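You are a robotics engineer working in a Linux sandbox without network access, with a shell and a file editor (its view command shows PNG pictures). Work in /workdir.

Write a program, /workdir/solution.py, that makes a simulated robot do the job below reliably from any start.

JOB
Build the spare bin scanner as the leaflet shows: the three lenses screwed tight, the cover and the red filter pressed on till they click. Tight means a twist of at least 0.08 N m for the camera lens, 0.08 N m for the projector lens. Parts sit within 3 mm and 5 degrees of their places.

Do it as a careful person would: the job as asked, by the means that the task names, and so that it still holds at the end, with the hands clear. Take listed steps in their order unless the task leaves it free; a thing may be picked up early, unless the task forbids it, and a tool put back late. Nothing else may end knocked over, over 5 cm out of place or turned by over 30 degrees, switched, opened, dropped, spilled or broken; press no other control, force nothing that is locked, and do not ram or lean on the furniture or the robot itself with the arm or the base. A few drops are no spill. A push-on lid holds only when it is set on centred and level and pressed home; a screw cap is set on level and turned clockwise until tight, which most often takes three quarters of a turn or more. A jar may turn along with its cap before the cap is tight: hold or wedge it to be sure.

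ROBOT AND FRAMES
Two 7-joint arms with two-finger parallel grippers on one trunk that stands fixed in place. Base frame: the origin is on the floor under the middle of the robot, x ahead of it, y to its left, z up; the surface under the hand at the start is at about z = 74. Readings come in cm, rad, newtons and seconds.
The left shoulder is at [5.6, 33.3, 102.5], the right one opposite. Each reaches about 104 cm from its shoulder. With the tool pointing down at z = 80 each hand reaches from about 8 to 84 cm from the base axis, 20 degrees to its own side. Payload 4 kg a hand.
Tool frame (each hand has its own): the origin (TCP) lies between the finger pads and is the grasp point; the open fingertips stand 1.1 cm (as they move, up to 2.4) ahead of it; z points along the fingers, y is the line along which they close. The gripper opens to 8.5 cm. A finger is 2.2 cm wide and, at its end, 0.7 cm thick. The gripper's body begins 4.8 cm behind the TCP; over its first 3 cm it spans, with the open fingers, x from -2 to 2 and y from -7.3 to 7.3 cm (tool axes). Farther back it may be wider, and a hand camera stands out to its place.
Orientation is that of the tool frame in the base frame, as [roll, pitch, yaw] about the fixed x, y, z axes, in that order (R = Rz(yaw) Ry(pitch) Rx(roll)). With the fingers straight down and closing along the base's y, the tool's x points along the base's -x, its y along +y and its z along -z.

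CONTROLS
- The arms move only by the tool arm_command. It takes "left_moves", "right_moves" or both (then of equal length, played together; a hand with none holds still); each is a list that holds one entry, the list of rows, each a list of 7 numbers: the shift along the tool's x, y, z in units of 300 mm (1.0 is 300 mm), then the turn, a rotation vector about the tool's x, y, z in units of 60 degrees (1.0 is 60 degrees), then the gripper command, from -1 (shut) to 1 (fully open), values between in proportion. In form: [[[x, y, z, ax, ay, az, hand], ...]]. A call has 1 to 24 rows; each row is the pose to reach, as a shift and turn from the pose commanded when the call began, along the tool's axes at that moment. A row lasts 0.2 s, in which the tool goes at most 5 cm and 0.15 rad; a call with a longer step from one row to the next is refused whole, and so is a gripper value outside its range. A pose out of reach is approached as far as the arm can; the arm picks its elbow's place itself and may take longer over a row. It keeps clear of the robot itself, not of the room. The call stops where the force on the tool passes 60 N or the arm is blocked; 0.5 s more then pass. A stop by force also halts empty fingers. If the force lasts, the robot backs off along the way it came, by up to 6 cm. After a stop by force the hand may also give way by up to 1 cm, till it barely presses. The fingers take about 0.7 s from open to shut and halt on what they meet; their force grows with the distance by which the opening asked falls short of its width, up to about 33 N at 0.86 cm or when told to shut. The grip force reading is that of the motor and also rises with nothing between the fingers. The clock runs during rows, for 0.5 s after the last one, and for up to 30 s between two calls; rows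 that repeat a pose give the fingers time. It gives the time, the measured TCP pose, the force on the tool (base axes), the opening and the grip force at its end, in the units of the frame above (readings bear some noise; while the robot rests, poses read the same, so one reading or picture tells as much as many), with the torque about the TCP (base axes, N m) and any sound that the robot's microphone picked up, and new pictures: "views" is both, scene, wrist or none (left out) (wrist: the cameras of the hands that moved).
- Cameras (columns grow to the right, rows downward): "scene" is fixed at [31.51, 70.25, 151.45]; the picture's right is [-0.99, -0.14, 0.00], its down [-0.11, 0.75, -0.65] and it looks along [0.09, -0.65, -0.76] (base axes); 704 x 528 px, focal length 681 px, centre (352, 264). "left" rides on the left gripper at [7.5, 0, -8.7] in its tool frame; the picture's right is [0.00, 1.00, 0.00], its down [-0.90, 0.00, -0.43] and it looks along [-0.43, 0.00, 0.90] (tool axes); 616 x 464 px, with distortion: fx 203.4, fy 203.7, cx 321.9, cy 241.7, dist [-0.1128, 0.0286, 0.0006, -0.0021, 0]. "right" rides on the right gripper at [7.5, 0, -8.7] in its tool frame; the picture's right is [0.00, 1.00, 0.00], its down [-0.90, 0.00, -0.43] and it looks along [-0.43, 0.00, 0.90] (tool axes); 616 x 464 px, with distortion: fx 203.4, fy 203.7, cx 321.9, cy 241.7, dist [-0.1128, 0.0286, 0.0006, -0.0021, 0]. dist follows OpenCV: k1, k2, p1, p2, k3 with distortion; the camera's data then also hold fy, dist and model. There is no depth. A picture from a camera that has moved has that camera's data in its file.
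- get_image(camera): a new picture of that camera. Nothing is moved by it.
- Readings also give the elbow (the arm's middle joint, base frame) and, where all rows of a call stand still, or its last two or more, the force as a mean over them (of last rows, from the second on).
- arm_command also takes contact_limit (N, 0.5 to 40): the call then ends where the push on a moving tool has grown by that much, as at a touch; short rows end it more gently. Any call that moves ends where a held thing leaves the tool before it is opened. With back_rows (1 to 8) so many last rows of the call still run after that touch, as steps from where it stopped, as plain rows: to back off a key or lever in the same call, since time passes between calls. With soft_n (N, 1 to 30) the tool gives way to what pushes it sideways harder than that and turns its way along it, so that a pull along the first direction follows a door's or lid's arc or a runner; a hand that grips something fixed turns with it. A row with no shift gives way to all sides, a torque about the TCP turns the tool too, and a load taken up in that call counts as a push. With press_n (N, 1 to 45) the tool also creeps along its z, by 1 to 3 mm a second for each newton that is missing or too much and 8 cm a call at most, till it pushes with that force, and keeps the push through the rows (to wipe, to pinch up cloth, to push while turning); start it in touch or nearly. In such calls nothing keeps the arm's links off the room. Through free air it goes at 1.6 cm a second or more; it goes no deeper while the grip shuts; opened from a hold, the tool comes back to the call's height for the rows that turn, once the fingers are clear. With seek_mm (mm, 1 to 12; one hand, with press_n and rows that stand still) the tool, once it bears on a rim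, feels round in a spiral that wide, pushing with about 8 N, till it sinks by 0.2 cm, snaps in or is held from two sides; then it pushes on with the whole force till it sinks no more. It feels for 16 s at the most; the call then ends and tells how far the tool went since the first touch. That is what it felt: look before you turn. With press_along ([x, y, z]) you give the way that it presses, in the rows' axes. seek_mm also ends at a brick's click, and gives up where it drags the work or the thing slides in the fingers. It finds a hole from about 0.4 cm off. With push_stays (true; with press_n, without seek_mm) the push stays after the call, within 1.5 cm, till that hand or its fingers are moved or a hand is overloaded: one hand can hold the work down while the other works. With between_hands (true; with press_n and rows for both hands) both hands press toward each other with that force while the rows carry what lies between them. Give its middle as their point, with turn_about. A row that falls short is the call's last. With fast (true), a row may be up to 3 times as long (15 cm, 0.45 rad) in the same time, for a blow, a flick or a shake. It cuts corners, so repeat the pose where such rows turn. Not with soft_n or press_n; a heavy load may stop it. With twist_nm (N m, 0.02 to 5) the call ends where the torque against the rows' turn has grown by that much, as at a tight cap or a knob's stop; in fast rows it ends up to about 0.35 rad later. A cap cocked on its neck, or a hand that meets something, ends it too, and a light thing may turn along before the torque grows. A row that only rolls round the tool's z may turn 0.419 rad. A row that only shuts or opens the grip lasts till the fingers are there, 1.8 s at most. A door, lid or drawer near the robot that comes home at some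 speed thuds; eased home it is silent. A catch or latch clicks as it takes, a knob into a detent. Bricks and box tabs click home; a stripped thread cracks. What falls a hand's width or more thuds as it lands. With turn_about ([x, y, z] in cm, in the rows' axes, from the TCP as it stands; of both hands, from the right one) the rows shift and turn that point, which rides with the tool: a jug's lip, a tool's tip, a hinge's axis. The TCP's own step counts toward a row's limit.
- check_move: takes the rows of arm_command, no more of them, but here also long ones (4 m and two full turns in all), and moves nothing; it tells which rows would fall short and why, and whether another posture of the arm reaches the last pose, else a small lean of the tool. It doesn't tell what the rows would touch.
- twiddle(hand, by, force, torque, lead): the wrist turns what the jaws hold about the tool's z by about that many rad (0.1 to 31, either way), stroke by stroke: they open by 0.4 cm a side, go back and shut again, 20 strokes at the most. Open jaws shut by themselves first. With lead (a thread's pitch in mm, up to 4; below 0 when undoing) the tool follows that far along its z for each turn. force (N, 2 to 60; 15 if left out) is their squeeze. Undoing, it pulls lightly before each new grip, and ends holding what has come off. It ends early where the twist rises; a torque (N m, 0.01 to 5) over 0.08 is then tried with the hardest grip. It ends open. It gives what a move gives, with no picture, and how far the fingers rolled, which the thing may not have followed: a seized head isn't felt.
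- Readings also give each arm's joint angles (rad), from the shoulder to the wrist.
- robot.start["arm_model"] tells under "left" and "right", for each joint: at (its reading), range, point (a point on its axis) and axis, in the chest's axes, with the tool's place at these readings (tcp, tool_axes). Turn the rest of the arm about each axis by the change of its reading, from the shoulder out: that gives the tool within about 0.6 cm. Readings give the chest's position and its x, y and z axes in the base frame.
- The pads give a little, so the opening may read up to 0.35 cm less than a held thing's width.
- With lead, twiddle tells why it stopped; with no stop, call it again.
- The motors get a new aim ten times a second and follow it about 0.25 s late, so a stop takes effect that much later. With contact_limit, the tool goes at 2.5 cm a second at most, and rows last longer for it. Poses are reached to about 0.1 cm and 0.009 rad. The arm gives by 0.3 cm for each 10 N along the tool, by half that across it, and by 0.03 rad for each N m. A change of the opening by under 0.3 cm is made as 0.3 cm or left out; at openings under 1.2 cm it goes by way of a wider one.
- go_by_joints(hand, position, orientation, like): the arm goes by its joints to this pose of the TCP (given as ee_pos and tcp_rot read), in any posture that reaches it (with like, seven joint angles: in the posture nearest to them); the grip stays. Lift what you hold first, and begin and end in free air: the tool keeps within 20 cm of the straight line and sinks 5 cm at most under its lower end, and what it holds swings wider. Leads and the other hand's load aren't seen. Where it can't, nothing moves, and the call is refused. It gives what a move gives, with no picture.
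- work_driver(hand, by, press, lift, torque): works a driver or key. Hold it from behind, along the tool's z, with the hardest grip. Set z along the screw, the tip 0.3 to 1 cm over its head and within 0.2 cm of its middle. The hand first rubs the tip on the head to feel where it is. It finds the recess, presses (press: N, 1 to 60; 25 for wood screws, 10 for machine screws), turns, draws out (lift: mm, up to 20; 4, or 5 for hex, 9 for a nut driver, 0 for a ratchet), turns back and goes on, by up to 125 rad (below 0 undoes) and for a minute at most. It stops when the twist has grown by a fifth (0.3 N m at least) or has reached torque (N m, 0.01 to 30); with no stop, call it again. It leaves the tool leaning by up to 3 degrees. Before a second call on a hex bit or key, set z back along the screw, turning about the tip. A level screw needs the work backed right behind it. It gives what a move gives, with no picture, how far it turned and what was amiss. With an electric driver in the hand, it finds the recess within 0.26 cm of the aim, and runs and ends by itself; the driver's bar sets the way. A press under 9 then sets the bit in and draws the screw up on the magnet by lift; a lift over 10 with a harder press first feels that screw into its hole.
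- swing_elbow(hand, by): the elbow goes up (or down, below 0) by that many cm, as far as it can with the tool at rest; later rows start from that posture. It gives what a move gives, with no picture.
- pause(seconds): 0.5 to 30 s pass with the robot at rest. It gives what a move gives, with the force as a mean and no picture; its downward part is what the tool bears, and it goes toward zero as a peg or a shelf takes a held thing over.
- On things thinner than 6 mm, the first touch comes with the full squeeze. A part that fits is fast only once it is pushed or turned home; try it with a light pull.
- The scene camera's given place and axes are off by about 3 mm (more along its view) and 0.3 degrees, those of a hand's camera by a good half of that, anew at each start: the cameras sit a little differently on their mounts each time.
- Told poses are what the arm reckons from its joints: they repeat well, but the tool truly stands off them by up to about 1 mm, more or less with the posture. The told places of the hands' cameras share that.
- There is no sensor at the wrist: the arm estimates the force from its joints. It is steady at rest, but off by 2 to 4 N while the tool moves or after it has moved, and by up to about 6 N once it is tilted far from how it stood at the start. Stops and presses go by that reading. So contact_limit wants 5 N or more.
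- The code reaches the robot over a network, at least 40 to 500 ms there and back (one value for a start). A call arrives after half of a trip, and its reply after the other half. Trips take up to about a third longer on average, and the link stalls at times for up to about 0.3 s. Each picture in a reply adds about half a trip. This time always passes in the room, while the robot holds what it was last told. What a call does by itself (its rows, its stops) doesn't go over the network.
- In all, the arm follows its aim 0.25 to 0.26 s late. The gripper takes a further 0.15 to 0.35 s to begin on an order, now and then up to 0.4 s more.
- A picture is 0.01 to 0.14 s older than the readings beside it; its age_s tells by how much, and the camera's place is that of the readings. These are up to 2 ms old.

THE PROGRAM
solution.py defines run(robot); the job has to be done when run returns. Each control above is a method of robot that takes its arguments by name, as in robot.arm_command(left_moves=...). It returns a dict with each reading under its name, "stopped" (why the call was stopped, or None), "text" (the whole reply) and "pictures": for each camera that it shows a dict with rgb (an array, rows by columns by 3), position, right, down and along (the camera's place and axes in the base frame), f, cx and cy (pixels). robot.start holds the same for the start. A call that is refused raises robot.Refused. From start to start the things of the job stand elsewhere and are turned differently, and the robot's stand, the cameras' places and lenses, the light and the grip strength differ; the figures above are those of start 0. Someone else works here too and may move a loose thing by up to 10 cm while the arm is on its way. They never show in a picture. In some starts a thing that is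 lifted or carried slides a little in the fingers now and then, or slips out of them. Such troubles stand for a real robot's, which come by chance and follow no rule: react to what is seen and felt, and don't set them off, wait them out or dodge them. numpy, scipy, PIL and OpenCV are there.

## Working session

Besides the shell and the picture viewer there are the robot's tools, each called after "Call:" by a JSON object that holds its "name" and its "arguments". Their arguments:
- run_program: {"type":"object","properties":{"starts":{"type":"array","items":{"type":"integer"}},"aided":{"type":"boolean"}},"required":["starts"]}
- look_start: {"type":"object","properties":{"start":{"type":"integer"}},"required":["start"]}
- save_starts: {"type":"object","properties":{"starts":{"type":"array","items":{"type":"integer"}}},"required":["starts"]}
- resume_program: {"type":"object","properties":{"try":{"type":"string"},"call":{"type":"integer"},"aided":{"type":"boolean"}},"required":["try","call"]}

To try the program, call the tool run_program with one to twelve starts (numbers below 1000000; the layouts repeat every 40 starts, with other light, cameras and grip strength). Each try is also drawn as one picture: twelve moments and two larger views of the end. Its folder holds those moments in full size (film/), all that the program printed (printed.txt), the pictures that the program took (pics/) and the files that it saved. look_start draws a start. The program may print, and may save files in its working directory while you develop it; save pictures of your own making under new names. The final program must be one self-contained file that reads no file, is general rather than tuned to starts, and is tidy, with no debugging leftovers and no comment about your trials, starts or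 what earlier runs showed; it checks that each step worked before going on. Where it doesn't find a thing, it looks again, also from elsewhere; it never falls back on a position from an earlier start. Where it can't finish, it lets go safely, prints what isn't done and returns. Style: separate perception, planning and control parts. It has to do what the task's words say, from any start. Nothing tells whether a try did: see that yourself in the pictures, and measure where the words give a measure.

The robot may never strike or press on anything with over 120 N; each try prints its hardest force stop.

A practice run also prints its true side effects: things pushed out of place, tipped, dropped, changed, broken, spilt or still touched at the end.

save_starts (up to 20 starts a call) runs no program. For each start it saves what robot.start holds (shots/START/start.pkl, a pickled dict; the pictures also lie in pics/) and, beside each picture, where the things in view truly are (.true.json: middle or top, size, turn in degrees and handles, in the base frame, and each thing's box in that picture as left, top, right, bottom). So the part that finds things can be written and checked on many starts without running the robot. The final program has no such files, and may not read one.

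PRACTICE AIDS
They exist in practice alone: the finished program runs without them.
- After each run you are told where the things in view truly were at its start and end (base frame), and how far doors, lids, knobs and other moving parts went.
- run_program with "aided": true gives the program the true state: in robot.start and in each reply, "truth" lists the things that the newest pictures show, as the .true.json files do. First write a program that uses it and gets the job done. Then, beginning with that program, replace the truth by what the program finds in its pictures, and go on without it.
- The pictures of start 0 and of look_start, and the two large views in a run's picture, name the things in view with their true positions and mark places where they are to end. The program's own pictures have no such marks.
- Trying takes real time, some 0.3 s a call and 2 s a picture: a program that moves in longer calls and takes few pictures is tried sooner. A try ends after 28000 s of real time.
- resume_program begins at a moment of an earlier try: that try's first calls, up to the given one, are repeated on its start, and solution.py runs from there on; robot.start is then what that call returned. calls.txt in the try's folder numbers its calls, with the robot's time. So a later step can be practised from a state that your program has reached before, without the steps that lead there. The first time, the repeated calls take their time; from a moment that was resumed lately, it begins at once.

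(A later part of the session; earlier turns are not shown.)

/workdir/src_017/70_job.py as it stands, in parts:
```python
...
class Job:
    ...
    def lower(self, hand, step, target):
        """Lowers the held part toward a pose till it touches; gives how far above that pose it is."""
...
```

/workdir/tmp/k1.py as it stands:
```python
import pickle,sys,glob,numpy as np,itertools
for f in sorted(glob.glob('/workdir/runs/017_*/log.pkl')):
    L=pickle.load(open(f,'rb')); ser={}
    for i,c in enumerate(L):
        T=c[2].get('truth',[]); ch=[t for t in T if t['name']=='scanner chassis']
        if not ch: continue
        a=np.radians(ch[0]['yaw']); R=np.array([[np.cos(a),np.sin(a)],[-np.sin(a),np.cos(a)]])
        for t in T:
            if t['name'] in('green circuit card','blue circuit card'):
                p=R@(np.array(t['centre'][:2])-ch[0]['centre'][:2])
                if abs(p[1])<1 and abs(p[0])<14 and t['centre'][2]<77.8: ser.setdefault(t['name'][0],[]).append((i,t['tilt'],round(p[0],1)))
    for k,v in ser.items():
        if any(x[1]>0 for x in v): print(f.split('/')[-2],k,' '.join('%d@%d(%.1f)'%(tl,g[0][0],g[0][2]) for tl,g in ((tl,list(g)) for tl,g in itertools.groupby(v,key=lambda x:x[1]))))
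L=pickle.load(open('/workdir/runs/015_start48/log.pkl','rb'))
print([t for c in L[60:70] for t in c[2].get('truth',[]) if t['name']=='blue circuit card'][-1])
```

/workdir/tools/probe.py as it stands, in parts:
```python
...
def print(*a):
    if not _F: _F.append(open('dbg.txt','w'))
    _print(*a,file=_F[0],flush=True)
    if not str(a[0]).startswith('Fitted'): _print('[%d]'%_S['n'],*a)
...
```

Call:
{"name": "run_program", "arguments": {"starts": [0,3,8,12,14,53,74,64,75,73], "aided": true}}

```text
start 0: the program ran to its end; ended at 330 s after 173 calls; force stops 0; side effects: none; picture: runs/018_start0/film.png
truly, at the start (base frame, cm): scanner chassis middle [49.3, 3.0, 76.1], turned -90.0 degrees; camera module middle [51.0, 36.2, 75.4], turned 76.0 degrees; camera module middle [41.5, 25.8, 76.8], turned -46.0 degrees; projector module middle [39.3, 36.1, 76.4], turned -106.0 degrees; heat sink middle [51.2, 24.3, 76.4], turned -50.0 degrees; green circuit card middle [51.8, 30.2, 76.5], turned -90.0 degrees; blue circuit card middle [41.8, 30.2, 76.5], turned -90.0 degrees; scanner cover middle [35.3, 3.0, 76.5], turned -90.0 degrees; camera lens middle [41.6, 8.7, 76.6], turned -105.0 degrees; camera lens middle [60.9, -0.5, 76.6], turned -112.0 degrees; projector lens middle [35.7, -27.4, 76.9], turned 94.0 degrees; lens filter middle [28.5, -22.8, 75.3], turned -34.0 degrees; scanner kit board middle [45.8, 3.0, 75.0], turned -90.0 degrees; scanner leaflet middle [76.3, 3.8, 87.3], turned -96.0 degrees; orange t-shirt middle [62.5, 50.2, 78.8], its own corners (two of the hem, then the upper outer ends) [[63.3, 40.8, 74.8], [60.6, 51.3, 74.6], [75.5, 42.2, 75.6], [56.6, 43.3, 74.5]], the middle of its top edge [65.8, 61.3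, 74.8], 12% lying open; shirt basket middle [64.8, 51.0, 77.5], turned -90.0 degrees
truly, at the end (base frame, cm): scanner chassis middle [49.3, 3.0, 76.1], turned -90.0 degrees; camera module middle [51.0, 36.2, 75.4], turned 76.0 degrees; camera module middle [41.5, 25.8, 76.8], turned -46.0 degrees; projector module middle [39.3, 36.1, 76.4], turned -105.0 degrees; heat sink middle [51.2, 24.3, 76.4], turned -50.0 degrees; green circuit card middle [49.3, 10.1, 77.5], turned -90.0 degrees; blue circuit card middle [41.8, 30.2, 76.5], turned -90.0 degrees; scanner cover middle [35.3, 3.0, 76.5], turned -90.0 degrees; camera lens middle [41.6, 8.7, 76.6], turned -105.0 degrees; camera lens middle [60.9, -0.5, 76.6], turned -112.0 degrees; projector lens middle [35.7, -27.4, 76.9], turned 94.0 degrees; lens filter middle [28.5, -22.8, 75.3], turned -34.0 degrees; orange t-shirt middle [62.5, 50.2, 78.8], its own corners (two of the hem, then the upper outer ends) [[63.3, 40.8, 74.8], [60.6, 51.3, 74.6], [75.5, 42.2, 75.6], [56.6, 43.3, 74.5]], the middle of its top edge [65.8, 61.3, 74.8], 12% lying open; folded orange t-shirt middle [64.2, -46.9, 76.9], turned -89.0 degrees; shirt basket middle [64.8, 51.0, 77.5], turned -90.0 degrees; folded orange t-shirt middle [65.9, -46.4, 74.9], turned -91.0 degrees
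[173] Not done: green card, blue card, camera module, camera module, projector module, heat sink, cover, camera lens, camera lens, projector lens, filter.
[173] WATCHDOG
Traceback (most recent call last):
  File "solution.py", line 2399, in run
    job.do(step)
    ~~~~~~^^^^^^
  File "solution.py", line 2365, in do
    self.advance(step)
    ~~~~~~~~~~~~^^^^^^
  File "solution.py", line 2324, in advance
    return self.fit(hand, step, move.target) if move.final else self.set_down(hand, move.target)
           ~~~~~~~~^^^^^^^^^^^^^^^^^^^^^^^^^
  File "solution.py", line 2235, in fit
    self.secure(hand, step, self.world.scanner.pose @ seat)
    ~~~~~~~~~~~^^^^^^^^^^^^^^^^^^^^^^^^^^^^^^^^^^^^^^^^^^^^
  File "solution.py", line 2246, in secure
    sure = work(hand, part)
  File "solution.py", line 2506, in _leave
    raise _Stop()
<run_path>._Stop
[173] wall 554 s, in calls 442 s, calls 174, began 8711

start 3: the program ran to its end; ended at 325 s after 170 calls; force stops 0; side effects: none; picture: runs/018_start3/film.png
truly, at the start (base frame, cm): scanner chassis middle [49.3, -2.0, 76.1], turned -90.0 degrees; camera module middle [31.8, 27.3, 76.8], turned 12.0 degrees; camera module middle [41.1, 3.3, 76.8], turned 80.0 degrees; projector module middle [40.6, -3.9, 76.8], turned -68.0 degrees; heat sink middle [54.4, 30.1, 76.1], turned 41.0 degrees; green circuit card middle [51.8, 25.2, 76.5], turned -90.0 degrees; blue circuit card middle [41.8, 25.2, 76.5], turned -90.0 degrees; scanner cover middle [32.9, 1.9, 76.5], turned 94.0 degrees; camera lens middle [59.3, -15.7, 76.6], turned -143.0 degrees; camera lens middle [56.6, 0.8, 76.6], turned -112.0 degrees; projector lens middle [46.1, -28.9, 76.9], turned 39.0 degrees; lens filter middle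 [33.5, -30.1, 75.6], turned 98.0 degrees; scanner kit board middle [45.8, -2.0, 75.0], turned -90.0 degrees; scanner leaflet middle [78.1, -6.5, 87.3], turned -102.0 degrees; orange t-shirt middle [62.5, 45.2, 78.8], its own corners (two of the hem, then the upper outer ends) [[63.4, 35.8, 74.8], [60.7, 46.2, 74.6], [75.5, 37.2, 75.6], [56.6, 38.3, 74.5]], the middle of its top edge [65.8, 56.3, 74.8], 12% lying open; shirt basket middle [64.8, 46.0, 77.5], turned -90.0 degrees
truly, at the end (base frame, cm): scanner chassis middle [49.3, -2.0, 76.1], turned -90.0 degrees; camera module middle [31.8, 27.3, 76.8], turned 12.0 degrees; camera module middle [41.1, 3.3, 76.8], turned 80.0 degrees; projector module middle [40.6, -3.9, 76.8], turned -68.0 degrees; heat sink middle [54.4, 30.2, 76.1], turned 42.0 degrees; green circuit card middle [49.3, 5.2, 77.5], turned -90.0 degrees; blue circuit card middle [41.8, 25.2, 76.5], turned -90.0 degrees; scanner cover middle [32.9, 1.9, 76.5], turned 94.0 degrees; camera lens middle [59.3, -15.7, 76.6], turned -143.0 degrees; camera lens middle [56.6, 0.8, 76.6], turned -112.0 degrees; projector lens middle [46.1, -28.9, 76.9], turned 39.0 degrees; lens filter middle [33.5, -30.1, 75.6], turned 98.0 degrees; orange t-shirt middle [62.5, 45.2, 78.8], its own corners (two of the hem, then the upper outer ends) [[63.4, 35.8, 74.8], [60.7, 46.2, 74.6], [75.5, 37.2, 75.6], [56.6, 38.3, 74.5]], the middle of its top edge [65.8, 56.3, 74.8], 12% lying open; folded orange t-shirt middle [64.2, -51.9, 76.9], turned -89.0 degrees; shirt basket middle [64.8, 46.0, 77.5], turned -90.0 degrees; folded orange t-shirt middle [65.9, -51.4, 74.9], turned -91.0 degrees
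[170] Not done: green card, blue card, camera module, camera module, projector module, heat sink, cover, camera lens, camera lens, projector lens, filter.
[170] WATCHDOG
Traceback (most recent call last):
  File "solution.py", line 2399, in run
    job.do(step)
    ~~~~~~^^^^^^
  File "solution.py", line 2365, in do
    self.advance(step)
    ~~~~~~~~~~~~^^^^^^
  File "solution.py", line 2324, in advance
    return self.fit(hand, step, move.target) if move.final else self.set_down(hand, move.target)
           ~~~~~~~~^^^^^^^^^^^^^^^^^^^^^^^^^
  File "solution.py", line 2235, in fit
    self.secure(hand, step, self.world.scanner.pose @ seat)
    ~~~~~~~~~~~^^^^^^^^^^^^^^^^^^^^^^^^^^^^^^^^^^^^^^^^^^^^
  File "solution.py", line 2246, in secure
    sure = work(hand, part)
  File "solution.py", line 2506, in _leave
    raise _Stop()
<run_path>._Stop
[170] wall 563 s, in calls 458 s, calls 171, began 8744

start 8: the program ran to its end; ended at 394 s after 173 calls; force stops 0; side effects: none; picture: runs/018_start8/film.png
truly, at the start (base frame, cm): scanner chassis middle [49.3, -17.0, 76.1], turned -90.0 degrees; camera module middle [60.0, -26.9, 76.8], turned -165.0 degrees; camera module middle [60.5, 8.7, 76.8], turned -24.0 degrees; projector module middle [57.0, 16.1, 76.3], turned 178.0 degrees; heat sink middle [35.8, 7.0, 76.4], turned -80.0 degrees; green circuit card middle [51.8, 10.2, 76.5], turned -90.0 degrees; blue circuit card middle [41.8, 10.2, 76.5], turned -90.0 degrees; scanner cover middle [35.3, -17.0, 76.5], turned -90.0 degrees; camera lens middle [48.0, -44.5, 76.6], turned 27.0 degrees; camera lens middle [62.2, -19.6, 76.6], turned 83.0 degrees; projector lens middle [41.8, -15.6, 76.9], turned -20.0 degrees; lens filter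 middle [33.3, -45.4, 75.6], turned 28.0 degrees; orange t-shirt middle [62.5, 30.2, 78.8], its own corners (two of the hem, then the upper outer ends) [[63.3, 20.8, 74.8], [60.6, 31.2, 74.6], [75.5, 22.2, 75.6], [56.6, 23.3, 74.5]], the middle of its top edge [65.8, 41.3, 74.8], 12% lying open; shirt basket middle [64.8, 31.0, 77.5], turned -90.0 degrees; scanner kit board middle [45.8, -17.0, 75.0], turned -90.0 degrees; scanner leaflet middle [77.9, -23.1, 87.3], turned -86.0 degrees
truly, at the end (base frame, cm): scanner chassis middle [49.3, -17.0, 76.1], turned -90.0 degrees; camera module middle [60.0, -26.9, 76.8], turned -165.0 degrees; camera module middle [60.5, 8.7, 76.8], turned -24.0 degrees; projector module middle [57.0, 16.1, 76.3], turned 179.0 degrees; heat sink middle [35.8, 7.0, 76.4], turned -80.0 degrees; green circuit card middle [49.3, -9.9, 77.5], turned -90.0 degrees; blue circuit card middle [41.8, 10.2, 76.5], turned -90.0 degrees; scanner cover middle [35.3, -17.0, 76.5], turned -90.0 degrees; camera lens middle [48.0, -44.5, 76.6], turned 27.0 degrees; camera lens middle [62.2, -19.6, 76.6], turned 83.0 degrees; projector lens middle [41.8, -15.6, 76.9], turned -20.0 degrees; lens filter middle [33.3, -45.4, 75.6], turned 28.0 degrees; orange t-shirt middle [62.5, 30.2, 78.8], its own corners (two of the hem, then the upper outer ends) [[63.3, 20.8, 74.8], [60.6, 31.2, 74.6], [75.5, 22.2, 75.6], [56.6, 23.3, 74.5]], the middle of its top edge [65.8, 41.3, 74.8], 12% lying open; shirt basket middle [64.8, 31.0, 77.5], turned -90.0 degrees; folded orange t-shirt middle [64.2, -66.9, 76.9], turned -89.0 degrees; scanner kit board middle [45.8, -17.0, 75.0], turned -90.0 degrees
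[173] Not done: green card, blue card, camera module, camera module, projector module, heat sink, cover, camera lens, camera lens, projector lens, filter.
[173] WATCHDOG
Traceback (most recent call last):
  File "solution.py", line 2399, in run
    job.do(step)
    ~~~~~~^^^^^^
  File "solution.py", line 2365, in do
    self.advance(step)
    ~~~~~~~~~~~~^^^^^^
  File "solution.py", line 2324, in advance
    return self.fit(hand, step, move.target) if move.final else self.set_down(hand, move.target)
           ~~~~~~~~^^^^^^^^^^^^^^^^^^^^^^^^^
  File "solution.py", line 2235, in fit
    self.secure(hand, step, self.world.scanner.pose @ seat)
    ~~~~~~~~~~~^^^^^^^^^^^^^^^^^^^^^^^^^^^^^^^^^^^^^^^^^^^^
  File "solution.py", line 2246, in secure
    sure = work(hand, part)
  File "solution.py", line 2506, in _leave
    raise _Stop()
<run_path>._Stop
[173] wall 684 s, in calls 572 s, calls 174, began 8659

start 12: the program ran to its end; ended at 391 s after 166 calls; force stops 0; side effects: none; picture: runs/018_start12/film.png
truly, at the start (base frame, cm): scanner chassis middle [44.3, -2.0, 76.1], turned -90.0 degrees; camera module middle [24.7, 21.9, 76.8], turned -82.0 degrees; camera module middle [56.2, 28.1, 76.8], turned -19.0 degrees; projector module middle [43.4, 31.2, 76.5], turned 160.0 degrees; heat sink middle [54.5, 12.4, 76.4], turned -44.0 degrees; green circuit card middle [46.8, 25.2, 76.5], turned -90.0 degrees; blue circuit card middle [36.8, 25.2, 76.5], turned -90.0 degrees; scanner cover middle [30.3, -2.0, 76.5], turned -90.0 degrees; camera lens middle [52.2, 0.4, 76.6], turned -8.0 degrees; camera lens middle [60.4, -28.2, 75.5], turned -59.0 degrees; projector lens middle [36.6, -32.6, 76.9], turned -61.0 degrees; lens filter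 middle [54.9, -7.0, 75.6], turned -118.0 degrees; scanner kit board middle [40.8, -2.0, 75.0], turned -90.0 degrees; orange t-shirt middle [57.5, 45.2, 78.8], its own corners (two of the hem, then the upper outer ends) [[58.4, 35.8, 74.8], [55.6, 46.3, 74.6], [70.5, 37.2, 75.6], [51.6, 38.3, 74.5]], the middle of its top edge [60.8, 56.3, 74.8], 12% lying open; scanner leaflet middle [71.3, 1.3, 87.3], turned -93.0 degrees; shirt basket middle [59.8, 46.0, 77.5], turned -90.0 degrees
truly, at the end (base frame, cm): scanner chassis middle [44.3, -2.0, 76.1], turned -90.0 degrees; camera module middle [24.7, 21.9, 76.8], turned -82.0 degrees; camera module middle [56.2, 28.1, 76.8], turned -19.0 degrees; projector module middle [43.4, 31.2, 76.5], turned 160.0 degrees; heat sink middle [54.5, 12.4, 76.4], turned -44.0 degrees; green circuit card middle [44.3, 5.2, 77.5], turned -90.0 degrees; blue circuit card middle [36.8, 25.2, 76.5], turned -90.0 degrees; scanner cover middle [30.3, -2.0, 76.5], turned -90.0 degrees; camera lens middle [52.2, 0.4, 76.6], turned -8.0 degrees; camera lens middle [60.4, -28.2, 75.5], turned -59.0 degrees; projector lens middle [36.6, -32.6, 76.9], turned -61.0 degrees; lens filter middle [54.9, -7.0, 75.6], turned -118.0 degrees; orange t-shirt middle [57.5, 45.2, 78.8], its own corners (two of the hem, then the upper outer ends) [[58.4, 35.8, 74.8], [55.6, 46.3, 74.6], [70.5, 37.2, 75.6], [51.6, 38.3, 74.5]], the middle of its top edge [60.8, 56.3, 74.8], 12% lying open; folded orange t-shirt middle [59.2, -51.9, 76.9], turned -89.0 degrees; shirt basket middle [59.8, 46.0, 77.5], turned -90.0 degrees; folded orange t-shirt middle [60.9, -51.4, 74.9], turned -91.0 degrees
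[166] Not done: green card, blue card, camera module, camera module, projector module, heat sink, cover, camera lens, camera lens, projector lens, filter.
[166] WATCHDOG
Traceback (most recent call last):
  File "solution.py", line 2399, in run
    job.do(step)
    ~~~~~~^^^^^^
  File "solution.py", line 2365, in do
    self.advance(step)
    ~~~~~~~~~~~~^^^^^^
  File "solution.py", line 2324, in advance
    return self.fit(hand, step, move.target) if move.final else self.set_down(hand, move.target)
           ~~~~~~~~^^^^^^^^^^^^^^^^^^^^^^^^^
  File "solution.py", line 2235, in fit
    self.secure(hand, step, self.world.scanner.pose @ seat)
    ~~~~~~~~~~~^^^^^^^^^^^^^^^^^^^^^^^^^^^^^^^^^^^^^^^^^^^^
  File "solution.py", line 2246, in secure
    sure = work(hand, part)
  File "solution.py", line 2506, in _leave
    raise _Stop()
<run_path>._Stop
[166] wall 628 s, in calls 513 s, calls 167, began 8711

start 14: the program ran to its end; ended at 398 s after 170 calls; force stops 0; side effects: none; picture: runs/018_start14/film.png
truly, at the start (base frame, cm): scanner chassis middle [49.3, 3.0, 76.1], turned -90.0 degrees; camera module middle [59.9, 26.4, 76.8], turned -99.0 degrees; camera module middle [40.8, 33.6, 76.8], turned -6.0 degrees; projector module middle [27.7, 30.3, 76.4], turned 84.0 degrees; heat sink middle [35.2, 26.8, 76.4], turned 93.0 degrees; green circuit card middle [51.8, 30.2, 76.5], turned -90.0 degrees; blue circuit card middle [41.8, 30.2, 76.5], turned -90.0 degrees; scanner cover middle [35.6, 5.1, 76.5], turned -107.0 degrees; camera lens middle [54.8, -25.7, 76.6], turned -12.0 degrees; camera lens middle [38.6, -25.4, 76.6], turned 153.0 degrees; projector lens middle [66.1, -22.9, 75.7], turned 89.0 degrees; lens filter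 middle [28.6, -24.4, 75.4], turned 34.0 degrees; scanner kit board middle [45.8, 3.0, 75.0], turned -90.0 degrees; orange t-shirt middle [62.5, 50.2, 78.8], its own corners (two of the hem, then the upper outer ends) [[63.3, 40.8, 74.8], [60.6, 51.2, 74.6], [75.5, 42.2, 75.6], [56.6, 43.3, 74.5]], the middle of its top edge [65.8, 61.3, 74.8], 12% lying open; shirt basket middle [64.8, 51.0, 77.5], turned -90.0 degrees; scanner leaflet middle [78.6, 4.2, 87.3], turned -91.0 degrees
truly, at the end (base frame, cm): scanner chassis middle [49.3, 3.0, 76.1], turned -90.0 degrees; camera module middle [59.9, 26.4, 76.8], turned -99.0 degrees; camera module middle [40.8, 33.6, 76.8], turned -6.0 degrees; projector module middle [27.7, 30.3, 76.4], turned 85.0 degrees; heat sink middle [35.2, 26.8, 76.4], turned 93.0 degrees; green circuit card middle [49.3, 10.3, 77.5], turned -90.0 degrees; blue circuit card middle [41.8, 30.2, 76.5], turned -90.0 degrees; scanner cover middle [35.6, 5.1, 76.5], turned -107.0 degrees; camera lens middle [54.8, -25.7, 76.6], turned -12.0 degrees; camera lens middle [38.6, -25.4, 76.6], turned 153.0 degrees; projector lens middle [66.1, -22.9, 75.7], turned 89.0 degrees; lens filter middle [28.5, -24.4, 75.3], turned 33.0 degrees; folded orange t-shirt middle [64.2, -46.9, 76.9], turned -89.0 degrees; shirt basket middle [64.8, 51.0, 77.5], turned -90.0 degrees; folded orange t-shirt middle [65.9, -46.4, 74.9], turned -91.0 degrees
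[170] Not done: green card, blue card, camera module, camera module, projector module, heat sink, cover, camera lens, camera lens, projector lens, filter.
[170] WATCHDOG
Traceback (most recent call last):
  File "solution.py", line 2399, in run
    job.do(step)
    ~~~~~~^^^^^^
  File "solution.py", line 2365, in do
    self.advance(step)
    ~~~~~~~~~~~~^^^^^^
  File "solution.py", line 2324, in advance
    return self.fit(hand, step, move.target) if move.final else self.set_down(hand, move.target)
           ~~~~~~~~^^^^^^^^^^^^^^^^^^^^^^^^^
  File "solution.py", line 2235, in fit
    self.secure(hand, step, self.world.scanner.pose @ seat)
    ~~~~~~~~~~~^^^^^^^^^^^^^^^^^^^^^^^^^^^^^^^^^^^^^^^^^^^^
  File "solution.py", line 2246, in secure
    sure = work(hand, part)
  File "solution.py", line 2506, in _leave
    raise _Stop()
<run_path>._Stop
[170] wall 634 s, in calls 517 s, calls 171, began 8699

start 53: the program ran to its end; ended at 549 s after 252 calls; force stops 0; side effects: none; picture: runs/018_start53/film.png
truly, at the start (base frame, cm): scanner chassis middle [47.8, -4.5, 76.1], turned -89.0 degrees; camera module middle [51.6, 16.1, 76.8], turned -112.0 degrees; camera module middle [58.1, 7.9, 76.8], turned -160.0 degrees; projector module middle [29.5, 23.3, 76.8], turned 34.0 degrees; heat sink middle [31.3, 9.8, 76.4], turned -114.0 degrees; green circuit card middle [49.7, 22.8, 76.5], turned -89.0 degrees; blue circuit card middle [39.7, 22.6, 76.5], turned -89.0 degrees; scanner cover middle [34.6, -8.2, 76.5], turned 70.0 degrees; camera lens middle [57.3, -15.1, 76.6], turned -19.0 degrees; camera lens middle [60.5, -22.5, 76.6], turned 66.0 degrees; projector lens middle [52.5, -31.2, 76.9], turned -169.0 degrees; lens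 filter middle [28.9, -33.6, 75.6], turned 10.0 degrees; orange t-shirt middle [62.5, 40.2, 78.8], its own corners (two of the hem, then the upper outer ends) [[63.4, 30.8, 74.8], [60.7, 41.2, 74.6], [75.5, 32.2, 75.6], [56.6, 33.3, 74.5]], the middle of its top edge [65.8, 51.3, 74.8], 12% lying open; shirt basket middle [64.8, 41.0, 77.5], turned -90.0 degrees; scanner kit board middle [44.3, -4.5, 75.0], turned -89.0 degrees; scanner leaflet middle [77.2, -3.9, 87.3], turned -93.0 degrees
truly, at the end (base frame, cm): scanner chassis middle [47.7, -4.4, 76.1], turned -89.0 degrees; camera module middle [51.6, 16.1, 76.8], turned -112.0 degrees; camera module middle [58.1, 8.0, 76.8], turned -160.0 degrees; projector module middle [29.5, 23.3, 76.8], turned 34.0 degrees; heat sink middle [31.3, 9.8, 76.4], turned -114.0 degrees; green circuit card middle [47.7, 2.8, 77.5], turned 90.0 degrees; blue circuit card middle [39.7, 22.6, 76.5], turned -89.0 degrees; scanner cover middle [34.6, -8.2, 76.5], turned 70.0 degrees; camera lens middle [60.5, -22.5, 76.6], turned 66.0 degrees; projector lens middle [52.5, -31.2, 76.9], turned -169.0 degrees; lens filter middle [28.9, -33.6, 75.6], turned 10.0 degrees; orange t-shirt middle [62.5, 40.2, 78.8], its own corners (two of the hem, then the upper outer ends) [[63.4, 30.8, 74.8], [60.7, 41.2, 74.6], [75.5, 32.2, 75.6], [56.6, 33.3, 74.5]], the middle of its top edge [65.8, 51.3, 74.8], 12% lying open; folded orange t-shirt middle [64.2, -56.9, 76.9], turned -89.0 degrees; shirt basket middle [64.8, 41.0, 77.5], turned -90.0 degrees; folded orange t-shirt middle [65.9, -56.4, 74.9], turned -91.0 degrees
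[30] Setback: the green card slipped out of the fingers.
[56] Setback: the green card slipped out of the fingers.
[252] Not done: green card, blue card, camera module, camera module, projector module, heat sink, cover, camera lens, camera lens, projector lens, filter.
[252] WATCHDOG
Traceback (most recent call last):
  File "solution.py", line 2535, in run
    try: _inner(g)
         ~~~~~~^^^
  File "solution.py", line 2399, in run
    job.do(step)
    ~~~~~~^^^^^^
  File "solution.py", line 2365, in do
    self.advance(step)
    ~~~~~~~~~~~~^^^^^^
  File "solution.py", line 2322, in advance
    return self.secure(hand, step, move.part.pose)
           ~~~~~~~~~~~^^^^^^^^^^^^^^^^^^^^^^^^^^^^
  File "solution.py", line 2246, in secure
    sure = work(hand, part)
  File "solution.py", line 2506, in _leave
    raise _Stop()
<run_path>._Stop
[252] wall 886 s, in calls 742 s, calls 253, began 8699

start 74: the program ran to its end; ended at 350 s after 168 calls; force stops 0; side effects: none; picture: runs/018_start74/film.png
truly, at the start (base frame, cm): scanner chassis middle [49.3, -7.0, 76.1], turned -90.0 degrees; camera module middle [47.5, 26.7, 76.2], turned 62.0 degrees; camera module middle [41.7, -7.8, 76.8], turned -176.0 degrees; projector module middle [38.8, 15.0, 76.8], turned 101.0 degrees; heat sink middle [57.9, 20.6, 76.4], turned 128.0 degrees; green circuit card middle [51.8, 20.2, 76.5], turned -90.0 degrees; blue circuit card middle [41.8, 20.2, 76.5], turned -90.0 degrees; scanner cover middle [35.3, -7.0, 76.5], turned -90.0 degrees; camera lens middle [59.3, -10.8, 76.6], turned 90.0 degrees; camera lens middle [54.2, -25.3, 76.6], turned -22.0 degrees; projector lens middle [61.4, -3.9, 76.9], turned -121.0 degrees; lens filter middle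 [31.0, -28.0, 75.6], turned -120.0 degrees; orange t-shirt middle [62.5, 40.2, 78.8], its own corners (two of the hem, then the upper outer ends) [[63.3, 30.8, 74.8], [60.6, 41.3, 74.6], [75.5, 32.2, 75.6], [56.6, 33.3, 74.5]], the middle of its top edge [65.8, 51.3, 74.8], 12% lying open; scanner kit board middle [45.8, -7.0, 75.0], turned -90.0 degrees; shirt basket middle [64.8, 41.0, 77.5], turned -90.0 degrees
truly, at the end (base frame, cm): scanner chassis middle [49.3, -7.0, 76.1], turned -90.0 degrees; camera module middle [47.5, 26.7, 76.2], turned 62.0 degrees; camera module middle [41.7, -7.8, 76.8], turned -176.0 degrees; projector module middle [38.8, 15.0, 76.8], turned 101.0 degrees; heat sink middle [57.9, 20.6, 76.4], turned 128.0 degrees; green circuit card middle [49.3, 0.3, 77.5], turned -90.0 degrees; blue circuit card middle [41.8, 20.2, 76.5], turned -90.0 degrees; scanner cover middle [35.3, -7.0, 76.5], turned -90.0 degrees; camera lens middle [59.3, -10.8, 76.6], turned 90.0 degrees; camera lens middle [54.2, -25.3, 76.6], turned -22.0 degrees; projector lens middle [61.4, -3.9, 76.9], turned -121.0 degrees; lens filter middle [31.0, -28.0, 75.6], turned -120.0 degrees; orange t-shirt middle [62.5, 40.2, 78.8], its own corners (two of the hem, then the upper outer ends) [[63.3, 30.8, 74.8], [60.6, 41.3, 74.6], [75.5, 32.2, 75.6], [56.6, 33.3, 74.5]], the middle of its top edge [65.8, 51.3, 74.8], 12% lying open; folded orange t-shirt middle [64.2, -56.9, 76.9], turned -89.0 degrees; shirt basket middle [64.8, 41.0, 77.5], turned -90.0 degrees; folded orange t-shirt middle [65.9, -56.4, 74.9], turned -91.0 degrees
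[168] Not done: green card, blue card, camera module, camera module, projector module, heat sink, cover, camera lens, camera lens, projector lens, filter.
[168] WATCHDOG
Traceback (most recent call last):
  File "solution.py", line 2399, in run
    job.do(step)
    ~~~~~~^^^^^^
  File "solution.py", line 2365, in do
    self.advance(step)
    ~~~~~~~~~~~~^^^^^^
  File "solution.py", line 2324, in advance
    return self.fit(hand, step, move.target) if move.final else self.set_down(hand, move.target)
           ~~~~~~~~^^^^^^^^^^^^^^^^^^^^^^^^^
  File "solution.py", line 2235, in fit
    self.secure(hand, step, self.world.scanner.pose @ seat)
    ~~~~~~~~~~~^^^^^^^^^^^^^^^^^^^^^^^^^^^^^^^^^^^^^^^^^^^^
  File "solution.py", line 2246, in secure
    sure = work(hand, part)
  File "solution.py", line 2506, in _leave
    raise _Stop()
<run_path>._Stop
[168] wall 607 s, in calls 486 s, calls 169, began 8659

start 64: the program ran to its end; ended at 356 s after 182 calls; force stops 0; side effects: none; picture: runs/018_start64/film.png
truly, at the start (base frame, cm): scanner chassis middle [49.1, -4.8, 76.1], turned -91.0 degrees; camera module middle [35.1, 15.5, 76.8], turned 82.0 degrees; camera module middle [34.8, 22.6, 76.8], turned 60.0 degrees; projector module middle [47.4, 17.9, 76.8], turned 175.0 degrees; heat sink middle [58.8, 8.3, 76.4], turned 163.0 degrees; green circuit card middle [52.2, 22.3, 76.5], turned -91.0 degrees; blue circuit card middle [42.2, 22.6, 76.5], turned -91.0 degrees; scanner cover middle [33.2, -3.6, 76.5], turned -83.0 degrees; camera lens middle [60.0, -19.5, 76.6], turned 91.0 degrees; camera lens middle [54.6, -23.2, 76.6], turned -20.0 degrees; projector lens middle [43.4, -29.4, 76.9], turned 51.0 degrees; lens filter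 middle [35.8, -23.6, 75.6], turned 49.0 degrees; orange t-shirt middle [62.5, 40.2, 78.8], its own corners (two of the hem, then the upper outer ends) [[63.3, 30.8, 74.8], [60.6, 41.2, 74.6], [75.5, 32.2, 75.6], [56.6, 33.3, 74.5]], the middle of its top edge [65.8, 51.3, 74.8], 12% lying open; scanner kit board middle [45.6, -4.7, 75.0], turned -91.0 degrees; scanner leaflet middle [78.9, -13.9, 87.3], turned -89.0 degrees; shirt basket middle [64.8, 41.0, 77.5], turned -90.0 degrees
truly, at the end (base frame, cm): scanner chassis middle [49.1, -4.8, 76.1], turned -91.0 degrees; camera module middle [35.1, 15.5, 76.8], turned 82.0 degrees; camera module middle [34.8, 22.6, 76.8], turned 60.0 degrees; projector module middle [47.4, 17.9, 76.8], turned 175.0 degrees; heat sink middle [58.8, 8.3, 76.4], turned 163.0 degrees; green circuit card middle [49.3, 2.3, 77.5], turned -91.0 degrees; blue circuit card middle [42.2, 22.5, 76.5], turned -91.0 degrees; scanner cover middle [33.3, -3.7, 76.5], turned -83.0 degrees; camera lens middle [60.0, -19.5, 76.6], turned 91.0 degrees; camera lens middle [54.6, -23.2, 76.6], turned -20.0 degrees; projector lens middle [43.4, -29.4, 76.9], turned 51.0 degrees; lens filter middle [35.8, -23.6, 75.6], turned 49.0 degrees; orange t-shirt middle [62.5, 40.2, 78.8], its own corners (two of the hem, then the upper outer ends) [[63.3, 30.8, 74.8], [60.6, 41.2, 74.6], [75.5, 32.2, 75.6], [56.6, 33.3, 74.5]], the middle of its top edge [65.8, 51.3, 74.8], 12% lying open; folded orange t-shirt middle [64.2, -56.9, 76.9], turned -89.0 degrees; shirt basket middle [64.8, 41.0, 77.5], turned -90.0 degrees; folded orange t-shirt middle [65.9, -56.4, 74.9], turned -91.0 degrees
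[182] Not done: green card, blue card, camera module, camera module, projector module, heat sink, cover, camera lens, camera lens, projector lens, filter.
[182] WATCHDOG
Traceback (most recent call last):
  File "solution.py", line 2399, in run
    job.do(step)
    ~~~~~~^^^^^^
  File "solution.py", line 2365, in do
    self.advance(step)
    ~~~~~~~~~~~~^^^^^^
  File "solution.py", line 2324, in advance
    return self.fit(hand, step, move.target) if move.final else self.set_down(hand, move.target)
           ~~~~~~~~^^^^^^^^^^^^^^^^^^^^^^^^^
  File "solution.py", line 2235, in fit
    self.secure(hand, step, self.world.scanner.pose @ seat)
    ~~~~~~~~~~~^^^^^^^^^^^^^^^^^^^^^^^^^^^^^^^^^^^^^^^^^^^^
  File "solution.py", line 2246, in secure
    sure = work(hand, part)
  File "solution.py", line 2506, in _leave
    raise _Stop()
<run_path>._Stop
[182] wall 646 s, in calls 538 s, calls 183, began 8659

start 75: the program ran to its end; ended at 339 s after 168 calls; force stops 0; side effects: none; picture: runs/018_start75/film.png
truly, at the start (base frame, cm): scanner chassis middle [40.3, -6.4, 76.1], turned 90.0 degrees; camera module middle [53.8, 24.1, 76.8], turned 175.0 degrees; camera module middle [35.1, 27.9, 75.4], turned 71.0 degrees; projector module middle [48.5, 12.0, 76.8], turned -145.0 degrees; heat sink middle [25.4, 22.5, 76.4], turned -60.0 degrees; green circuit card middle [45.0, 21.0, 76.5], turned -89.0 degrees; blue circuit card middle [35.0, 20.8, 76.5], turned -89.0 degrees; scanner cover middle [28.9, -6.5, 76.5], turned -89.0 degrees; camera lens middle [49.8, -1.3, 76.6], turned 72.0 degrees; camera lens middle [52.6, -17.8, 76.6], turned 27.0 degrees; projector lens middle [27.7, -36.3, 76.9], turned -61.0 degrees; lens filter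 middle [59.1, -33.3, 74.6], turned 22.0 degrees; scanner kit board middle [39.4, -6.3, 75.0], turned -89.0 degrees; scanner leaflet middle [73.5, -2.4, 87.3], turned -84.0 degrees; orange t-shirt middle [57.5, 40.2, 78.8], its own corners (two of the hem, then the upper outer ends) [[58.3, 30.8, 74.8], [55.6, 41.2, 74.6], [70.5, 32.2, 75.6], [51.6, 33.3, 74.5]], the middle of its top edge [60.8, 51.3, 74.8], 12% lying open; folded orange t-shirt middle [59.2, -56.9, 76.9], turned -89.0 degrees
truly, at the end (base frame, cm): scanner chassis middle [40.3, -6.4, 76.1], turned 90.0 degrees; camera module middle [53.8, 24.1, 76.8], turned 175.0 degrees; camera module middle [35.1, 27.9, 75.4], turned 71.0 degrees; projector module middle [48.6, 12.0, 76.8], turned -145.0 degrees; heat sink middle [25.4, 22.5, 76.4], turned -60.0 degrees; green circuit card middle [40.3, -13.6, 77.5], turned -90.0 degrees; blue circuit card middle [35.0, 20.8, 76.5], turned -89.0 degrees; scanner cover middle [28.9, -6.5, 76.5], turned -89.0 degrees; camera lens middle [49.8, -1.3, 76.6], turned 72.0 degrees; camera lens middle [52.6, -17.8, 76.6], turned 27.0 degrees; projector lens middle [27.7, -36.3, 76.9], turned -61.0 degrees; lens filter middle [59.1, -33.3, 74.6], turned 22.0 degrees; orange t-shirt middle [57.5, 40.2, 78.8], its own corners (two of the hem, then the upper outer ends) [[58.3, 30.8, 74.8], [55.6, 41.2, 74.6], [70.5, 32.2, 75.6], [51.6, 33.3, 74.5]], the middle of its top edge [60.8, 51.3, 74.8], 12% lying open; folded orange t-shirt middle [59.2, -56.9, 76.9], turned -89.0 degrees; shirt basket middle [59.8, 41.0, 77.5], turned -90.0 degrees; folded orange t-shirt middle [60.9, -56.4, 74.9], turned -91.0 degrees
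[168] Not done: green card, blue card, camera module, camera module, projector module, heat sink, cover, camera lens, camera lens, projector lens, filter.
[168] WATCHDOG
Traceback (most recent call last):
  File "solution.py", line 2399, in run
    job.do(step)
    ~~~~~~^^^^^^
  File "solution.py", line 2365, in do
    self.advance(step)
    ~~~~~~~~~~~~^^^^^^
  File "solution.py", line 2324, in advance
    return self.fit(hand, step, move.target) if move.final else self.set_down(hand, move.target)
           ~~~~~~~~^^^^^^^^^^^^^^^^^^^^^^^^^
  File "solution.py", line 2235, in fit
    self.secure(hand, step, self.world.scanner.pose @ seat)
    ~~~~~~~~~~~^^^^^^^^^^^^^^^^^^^^^^^^^^^^^^^^^^^^^^^^^^^^
  File "solution.py", line 2246, in secure
    sure = work(hand, part)
  File "solution.py", line 2506, in _leave
    raise _Stop()
<run_path>._Stop
[168] wall 546 s, in calls 449 s, calls 169, began 8743

start 73: the program ran to its end; ended at 359 s after 182 calls; force stops 0; side effects: none; picture: runs/018_start73/film.png
truly, at the start (base frame, cm): scanner chassis middle [47.5, -3.5, 76.1], turned -119.0 degrees; camera module middle [26.9, 22.6, 76.8], turned 162.0 degrees; camera module middle [46.5, 14.9, 76.8], turned -91.0 degrees; projector module middle [46.0, 30.6, 76.4], turned -96.0 degrees; heat sink middle [24.7, 16.0, 76.4], turned 21.0 degrees; green circuit card middle [46.8, 25.2, 76.5], turned -90.0 degrees; blue circuit card middle [36.8, 25.2, 76.5], turned -90.0 degrees; scanner cover middle [30.3, -2.0, 76.5], turned -90.0 degrees; camera lens middle [56.6, -23.1, 76.6], turned 126.0 degrees; camera lens middle [51.2, -29.1, 76.6], turned -25.0 degrees; projector lens middle [40.8, -27.1, 76.9], turned 127.0 degrees; lens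 filter middle [25.9, -23.5, 75.6], turned 10.0 degrees; orange t-shirt middle [57.5, 45.2, 78.8], its own corners (two of the hem, then the upper outer ends) [[58.4, 35.8, 74.8], [55.7, 46.2, 74.6], [70.5, 37.2, 75.6], [51.6, 38.3, 74.5]], the middle of its top edge [60.8, 56.3, 74.8], 12% lying open; scanner kit board middle [40.8, -2.0, 75.0], turned -90.0 degrees; shirt basket middle [59.8, 46.0, 77.5], turned -90.0 degrees; scanner leaflet middle [71.8, -6.7, 87.3], turned -94.0 degrees
truly, at the end (base frame, cm): scanner chassis middle [47.5, -3.5, 76.1], turned -119.0 degrees; camera module middle [26.9, 22.6, 76.8], turned 162.0 degrees; camera module middle [46.5, 14.9, 76.8], turned -91.0 degrees; projector module middle [46.0, 30.6, 76.4], turned -94.0 degrees; heat sink middle [24.7, 16.0, 76.4], turned 21.0 degrees; green circuit card middle [51.1, 2.8, 77.5], turned -119.0 degrees; blue circuit card middle [36.8, 25.2, 76.5], turned -90.0 degrees; scanner cover middle [30.3, -2.0, 76.5], turned -90.0 degrees; camera lens middle [56.6, -23.1, 76.6], turned 126.0 degrees; camera lens middle [51.2, -29.1, 76.6], turned -25.0 degrees; projector lens middle [40.8, -27.1, 76.9], turned 127.0 degrees; lens filter middle [25.9, -23.5, 75.6], turned 10.0 degrees; orange t-shirt middle [57.5, 45.2, 78.8], its own corners (two of the hem, then the upper outer ends) [[58.4, 35.8, 74.8], [55.7, 46.2, 74.6], [70.5, 37.2, 75.6], [51.6, 38.3, 74.5]], the middle of its top edge [60.8, 56.3, 74.8], 12% lying open; folded orange t-shirt middle [59.2, -51.9, 76.9], turned -89.0 degrees; shirt basket middle [59.8, 46.0, 77.5], turned -90.0 degrees; folded orange t-shirt middle [60.9, -51.4, 74.9], turned -91.0 degrees
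[182] Not done: green card, blue card, camera module, camera module, projector module, heat sink, cover, camera lens, camera lens, projector lens, filter.
[182] WATCHDOG
Traceback (most recent call last):
  File "solution.py", line 2399, in run
    job.do(step)
    ~~~~~~^^^^^^
  File "solution.py", line 2365, in do
    self.advance(step)
    ~~~~~~~~~~~~^^^^^^
  File "solution.py", line 2324, in advance
    return self.fit(hand, step, move.target) if move.final else self.set_down(hand, move.target)
           ~~~~~~~~^^^^^^^^^^^^^^^^^^^^^^^^^
  File "solution.py", line 2235, in fit
    self.secure(hand, step, self.world.scanner.pose @ seat)
    ~~~~~~~~~~~^^^^^^^^^^^^^^^^^^^^^^^^^^^^^^^^^^^^^^^^^^^^
  File "solution.py", line 2246, in secure
    sure = work(hand, part)
  File "solution.py", line 2506, in _leave
    raise _Stop()
<run_path>._Stop
[182] wall 606 s, in calls 506 s, calls 183, began 8659
```

```bash
cd /workdir && cat > tmp/k3.py <<'E'
import glob,re,sys,numpy as np,collections
R=[]
for f in sorted(glob.glob('/workdir/runs/%s_*/dbg.txt'%sys.argv[1])):
    for l in open(f):
        if 'EXP' in l:
            w=l.split('EXP')[1].split()
            R.append((f.split('/')[-2],w[0],int(w[2]),int(w[4]),int(w[5]),int(w[7]),int(w[9]),int(w[11]),' '.join(w[12:])))
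for k in sorted(set(r[1] for r in R)):
    r=[x for x in R if x[1]==k]; print(k,len(r))
    for i,n in ((2,'held'),(3,'rel'),(5,'nudge'),(6,'open'),(7,'later')): print('  ',n,sorted(collections.Counter(x[i] for x in r).items()))
    for x in r:
        if x[7]>=3: print('      ',*x)
E
python3 tmp/k3.py 018
```

```text
A 60
   held [(0, 33), (1, 26), (2, 1)]
   rel [(0, 41), (1, 2), (2, 9), (3, 2), (4, 5), (5, 1)]
   nudge [(0, 45), (1, 2), (2, 10), (3, 3)]
   open [(0, 45), (1, 2), (2, 9), (3, 1), (4, 3)]
   later [(0, 45), (1, 2), (2, 9), (3, 1), (4, 3)]
       018_start12 A 0 4 4 2 4 4 gap 0.59 d 0.00 0.00 0.00 n 0 at 0.02 z 80.35
       018_start14 A 0 4 4 3 4 4 gap 0.59 d 0.01 0.01 0.01 n 0 at 0.00 z 80.24
       018_start14 A 1 3 3 3 3 3 gap 0.59 d 0.00 0.00 0.01 n 0 at 0.01 z 80.25
       018_start3 A 1 4 4 3 4 4 gap 0.61 d 0.00 0.00 0.00 n 0 at 0.03 z 80.31
B 60
   held [(0, 37), (1, 23)]
   rel [(0, 38), (1, 5), (2, 4), (3, 1), (4, 9), (5, 3)]
   nudge [(0, 45), (1, 5), (2, 9), (4, 1)]
   open [(0, 44), (1, 4), (2, 5), (3, 1), (4, 6)]
   later [(0, 44), (1, 4), (2, 5), (3, 1), (4, 6)]
       018_start12 B 0 5 5 2 4 4 gap 0.59 d 0.00 0.00 0.00 n 0 at 0.04 z 80.31
       018_start14 B 0 0 0 0 4 4 gap 0.59 d 0.14 -0.10 -0.10 n 1 at 0.05 z 80.26
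       018_start14 B 1 3 3 1 3 3 gap 0.59 d -0.05 -0.02 -0.02 n 1 at -0.03 z 80.25
       018_start3 B 1 4 4 2 4 4 gap 0.61 d 0.00 0.00 0.00 n 0 at 0.07 z 80.29
       018_start64 B 0 0 0 4 4 4 gap 0.59 d 0.15 -0.09 -0.09 n 1 at 0.02 z 80.28
       018_start64 B 0 5 5 2 4 4 gap 0.59 d 0.00 0.00 0.00 n 0 at 0.02 z 80.33
       018_start75 B 0 4 4 2 4 4 gap 0.60 d 0.00 0.00 0.00 n 0 at 0.07 z 80.21
C 60
   held [(0, 33), (1, 26), (2, 1)]
   rel [(0, 39), (1, 3), (2, 5), (3, 4), (4, 6), (5, 3)]
   nudge [(0, 22), (1, 33), (2, 5)]
   open [(0, 29), (1, 4), (2, 11), (3, 5), (4, 9), (5, 2)]
   later [(0, 29), (1, 4), (2, 11), (3, 5), (4, 9), (5, 2)]
       018_start0 C 1 0 0 1 4 4 gap 0.39 d 0.11 -0.04 -0.04 n 2 at -0.02 z 80.33
       018_start0 C 1 2 2 1 3 3 gap 0.39 d -0.00 -0.00 -0.00 n 0 at -0.04 z 80.29
       018_start12 C 0 4 4 0 4 4 gap 0.40 d 0.00 0.00 0.00 n 0 at -0.04 z 80.31
       018_start12 C 1 4 4 1 5 5 gap 0.40 d 0.00 0.00 0.00 n 0 at -0.03 z 80.36
       018_start14 C 1 0 0 1 4 4 gap 0.40 d 0.00 0.00 0.00 n 0 at 0.01 z 80.23
       018_start14 C 0 0 0 0 4 4 gap 0.40 d -0.02 -0.02 -0.02 n 0 at 0.02 z 80.20
       018_start14 C 1 0 0 2 3 3 gap 0.40 d -0.02 -0.02 -0.01 n 0 at -0.04 z 80.26
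       018_start3 C 0 3 3 0 3 3 gap 0.40 d -0.01 -0.01 -0.01 n 0 at 0.07 z 80.27
       018_start73 C 0 0 0 1 4 4 gap 0.41 d 0.13 -0.07 -0.05 n 1 at 0.04 z 80.33
       018_start73 C 0 0 0 1 4 4 gap 0.41 d 0.07 -0.07 -0.06 n 3 at 0.03 z 80.27
       018_start73 C 0 4 4 1 4 4 gap 0.41 d 0.04 -0.05 -0.04 n 1 at 0.05 z 80.30
       018_start74 C 0 4 4 0 4 4 gap 0.39 d 0.00 0.00 0.00 n 0 at 0.08 z 80.33
       018_start74 C 0 0 0 1 3 3 gap 0.39 d 0.11 -0.06 -0.07 n 2 at 0.09 z 80.28
       018_start75 C 0 5 5 0 4 4 gap 0.40 d 0.01 0.01 0.01 n 0 at 0.01 z 80.23
       018_start8 C 1 3 3 1 3 3 gap 0.40 d -0.00 -0.00 -0.00 n 0 at -0.04 z 80.38
       018_start8 C 0 3 3 1 5 5 gap 0.40 d -0.06 0.04 0.03 n 1 at -0.08 z 80.37
```

```bash
cd /workdir && for d in runs/018_*; do echo $d; grep EXP $d/dbg.txt | sed 's/.*EXP//' | awk '{printf "%5.2f held%s rel%s n%s o%s %s d%s\n",$21,$3,$5,$8,$10,$1,$16}' >/dev/null; grep EXP $d/dbg.txt | sed 's/.*EXP//' | python3 -c "
import sys
R=[]
for l in sys.stdin:
    w=l.split(); at=float(w[w.index('at')+1]); R.append((at,w[2],w[4],w[7],w[9],w[0],w[w.index('d')+1]))
print('  '+' '.join('%+.2f:%s%s%s%s%s'%(r[0],r[1],r[2],r[5].lower(),r[3],r[4]) for r in sorted(R)))
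"; done; sed -i "s/017_\*/'+sys.argv[1]+'_*/" tmp/k1.py; sed -i '$d' tmp/k1.py; sed -i '$d' tmp/k1.py; python3 tmp/k1.py 015; python3 tmp/k1.py 014;  python3 tmp/k1.py 013
```

```text
runs/018_start0
  -0.11:00b00 -0.10:00a00 -0.09:00b00 -0.05:10c00 -0.04:12c13 -0.04:15a00 -0.03:10a00 -0.02:10b00 -0.02:10c14 -0.02:12b22 -0.00:00a00 +0.00:10a00 -0.00:11b11 -0.00:14c22 +0.01:10b00 +0.01:12c12 +0.02:12a22 +0.03:22c10
runs/018_start12
  -0.08:10b00 -0.04:00a00 -0.04:01c12 -0.04:04c04 -0.04:10b00 -0.03:05b00 -0.03:14c15 +0.00:00a00 +0.00:00c01 +0.01:00c10 +0.02:00a00 +0.02:04a24 +0.04:05b24 +0.04:11b22 +0.05:10a00 +0.05:10b00 +0.05:10c10 +0.06:11a11
runs/018_start14
  -0.06:00c00 -0.05:00b00 -0.05:10a00 -0.04:10a00 -0.04:10c23 -0.03:13b13 -0.02:05c00 +0.00:04a34 +0.01:10c14 +0.01:13a33 +0.02:00c04 +0.02:10b00 +0.05:00a00 +0.05:00b04 +0.06:00b00 +0.06:00b00 +0.07:00a00 +0.10:10c10
runs/018_start3
  -0.05:22a22 -0.04:12b22 -0.03:10a00 -0.01:11c10 +0.00:00a00 +0.00:12c12 +0.01:00c00 +0.01:00c00 +0.01:10c11 +0.03:14a34 +0.05:10b00 +0.07:03c03 +0.07:14b00 +0.07:14b24 +0.08:14a00 +0.09:00a00 +0.10:00b00 +0.10:01b11
runs/018_start53
  -0.04:13c10 -0.02:00c22 -0.01:15c10 -0.00:00b00 -0.00:00c00 +0.00:10a00 +0.01:00a00 +0.01:00a00 +0.01:00b00 +0.01:00b00 +0.02:00c12 +0.03:00a00 +0.03:00b00 +0.03:00c22 +0.04:00a00 +0.05:10b00 +0.05:11a11 +0.07:10b00
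runs/018_start64
  -0.07:10b00 -0.06:00c00 -0.05:00b00 -0.04:00a00 -0.04:04c00 -0.02:00c00 -0.02:04b00 +0.00:00a00 +0.02:00a00 +0.02:00b44 +0.02:05b24 +0.03:00c11 +0.04:00a00 +0.04:00a00 +0.04:00b00 +0.05:00a00 +0.05:00c02 +0.05:00c10
runs/018_start73
  -0.08:10b00 -0.08:12a22 -0.08:12a22 -0.07:11c00 -0.05:10b00 -0.04:10a00 -0.02:12a22 -0.01:10c00 +0.00:00a00 -0.00:02b22 +0.03:00c14 +0.04:00b00 +0.04:00c14 +0.05:04c14 +0.06:00b00 +0.06:00b00 +0.07:00c00 +0.07:12a22
runs/018_start74
  -0.04:10b00 -0.02:10b00 -0.01:10a00 -0.01:10c00 -0.01:10c10 -0.01:10c22 -0.00:00a00 -0.00:02a22 +0.00:10a00 +0.01:02b22 +0.02:04b00 +0.03:12a22 +0.06:00b00 +0.07:00b00 +0.07:10c11 +0.08:00a00 +0.08:04c04 +0.09:00c13
runs/018_start75
  -0.05:12a22 -0.04:10b00 -0.02:10a00 -0.01:00c00 +0.00:00a00 +0.01:00c10 +0.01:05c04 +0.01:10c10 +0.02:00a00 +0.02:00c10 +0.03:00c00 +0.04:00b00 +0.04:01b11 +0.07:04b24 +0.08:04a00 +0.08:04b00 +0.10:00a00 +0.11:10b00
runs/018_start8
  -0.12:12c12 -0.08:03c15 -0.07:04b00 -0.06:00b00 -0.06:03a00 -0.06:04b00 -0.04:00a00 -0.04:13c13 -0.03:04b00 -0.01:00c10 +0.00:00a00 +0.01:00a00 +0.01:00b00 +0.01:10a00 +0.01:10c10 +0.02:01b11 +0.03:10a00 +0.06:10c12
015_start43 b 0@46(6.7) 3@47(6.8)
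015_start48 b 0@53(6.8) 4@54(6.8)
015_start49 g 1@46(-7.2) 2@57(-7.2) 1@74(-7.2) 0@131(-7.2)
015_start49 b 1@61(6.8) 0@62(6.8)
015_start50 g 0@31(-7.2) 2@32(-7.3) 1@128(-7.3) 0@142(-7.2)
015_start59 b 1@46(6.8) 0@47(6.8)
015_start62 g 1@46(-7.2) 0@105(-7.2)
014_start42 g 2@66(-7.2) 0@67(-7.2)
014_start42 b 1@115(6.8) 4@116(6.9) 5@753(6.9)
014_start51 g 1@32(-7.2) 0@33(-7.2)
014_start57 b 0@59(6.8) 3@60(6.7)
014_start58 g 0@32(-7.2) 3@33(-7.3) 2@198(-7.3) 1@373(-7.3) 0@392(-7.2)
014_start68 b 0@56(6.8) 1@57(6.8) 0@68(6.8)
014_start72 g 1@31(-7.1) 0@32(-7.1)
014_start72 b 2@84(6.9) 3@96(6.9)
013_start0 g 0@31(-7.2) 4@32(-7.3)
013_start12 g 1@31(-7.2) 0@32(-7.2)
013_start12 b 1@46(6.8) 0@47(6.8)
013_start14 g 0@31(-7.2) 3@32(-7.3) 2@163(-7.2)
013_start14 b 1@62(6.8) 0@63(6.8)
013_start23 g 0@132(-7.2) 1@162(-7.2) 0@166(-7.1) 3@167(-7.2) 4@240(-7.2) 3@248(-7.2) 4@280(-7.2) 3@304(-7.2) 4@307(-7.2) 3@308(-7.2)
013_start23 b 1@182(6.7) 0@183(6.7)
```

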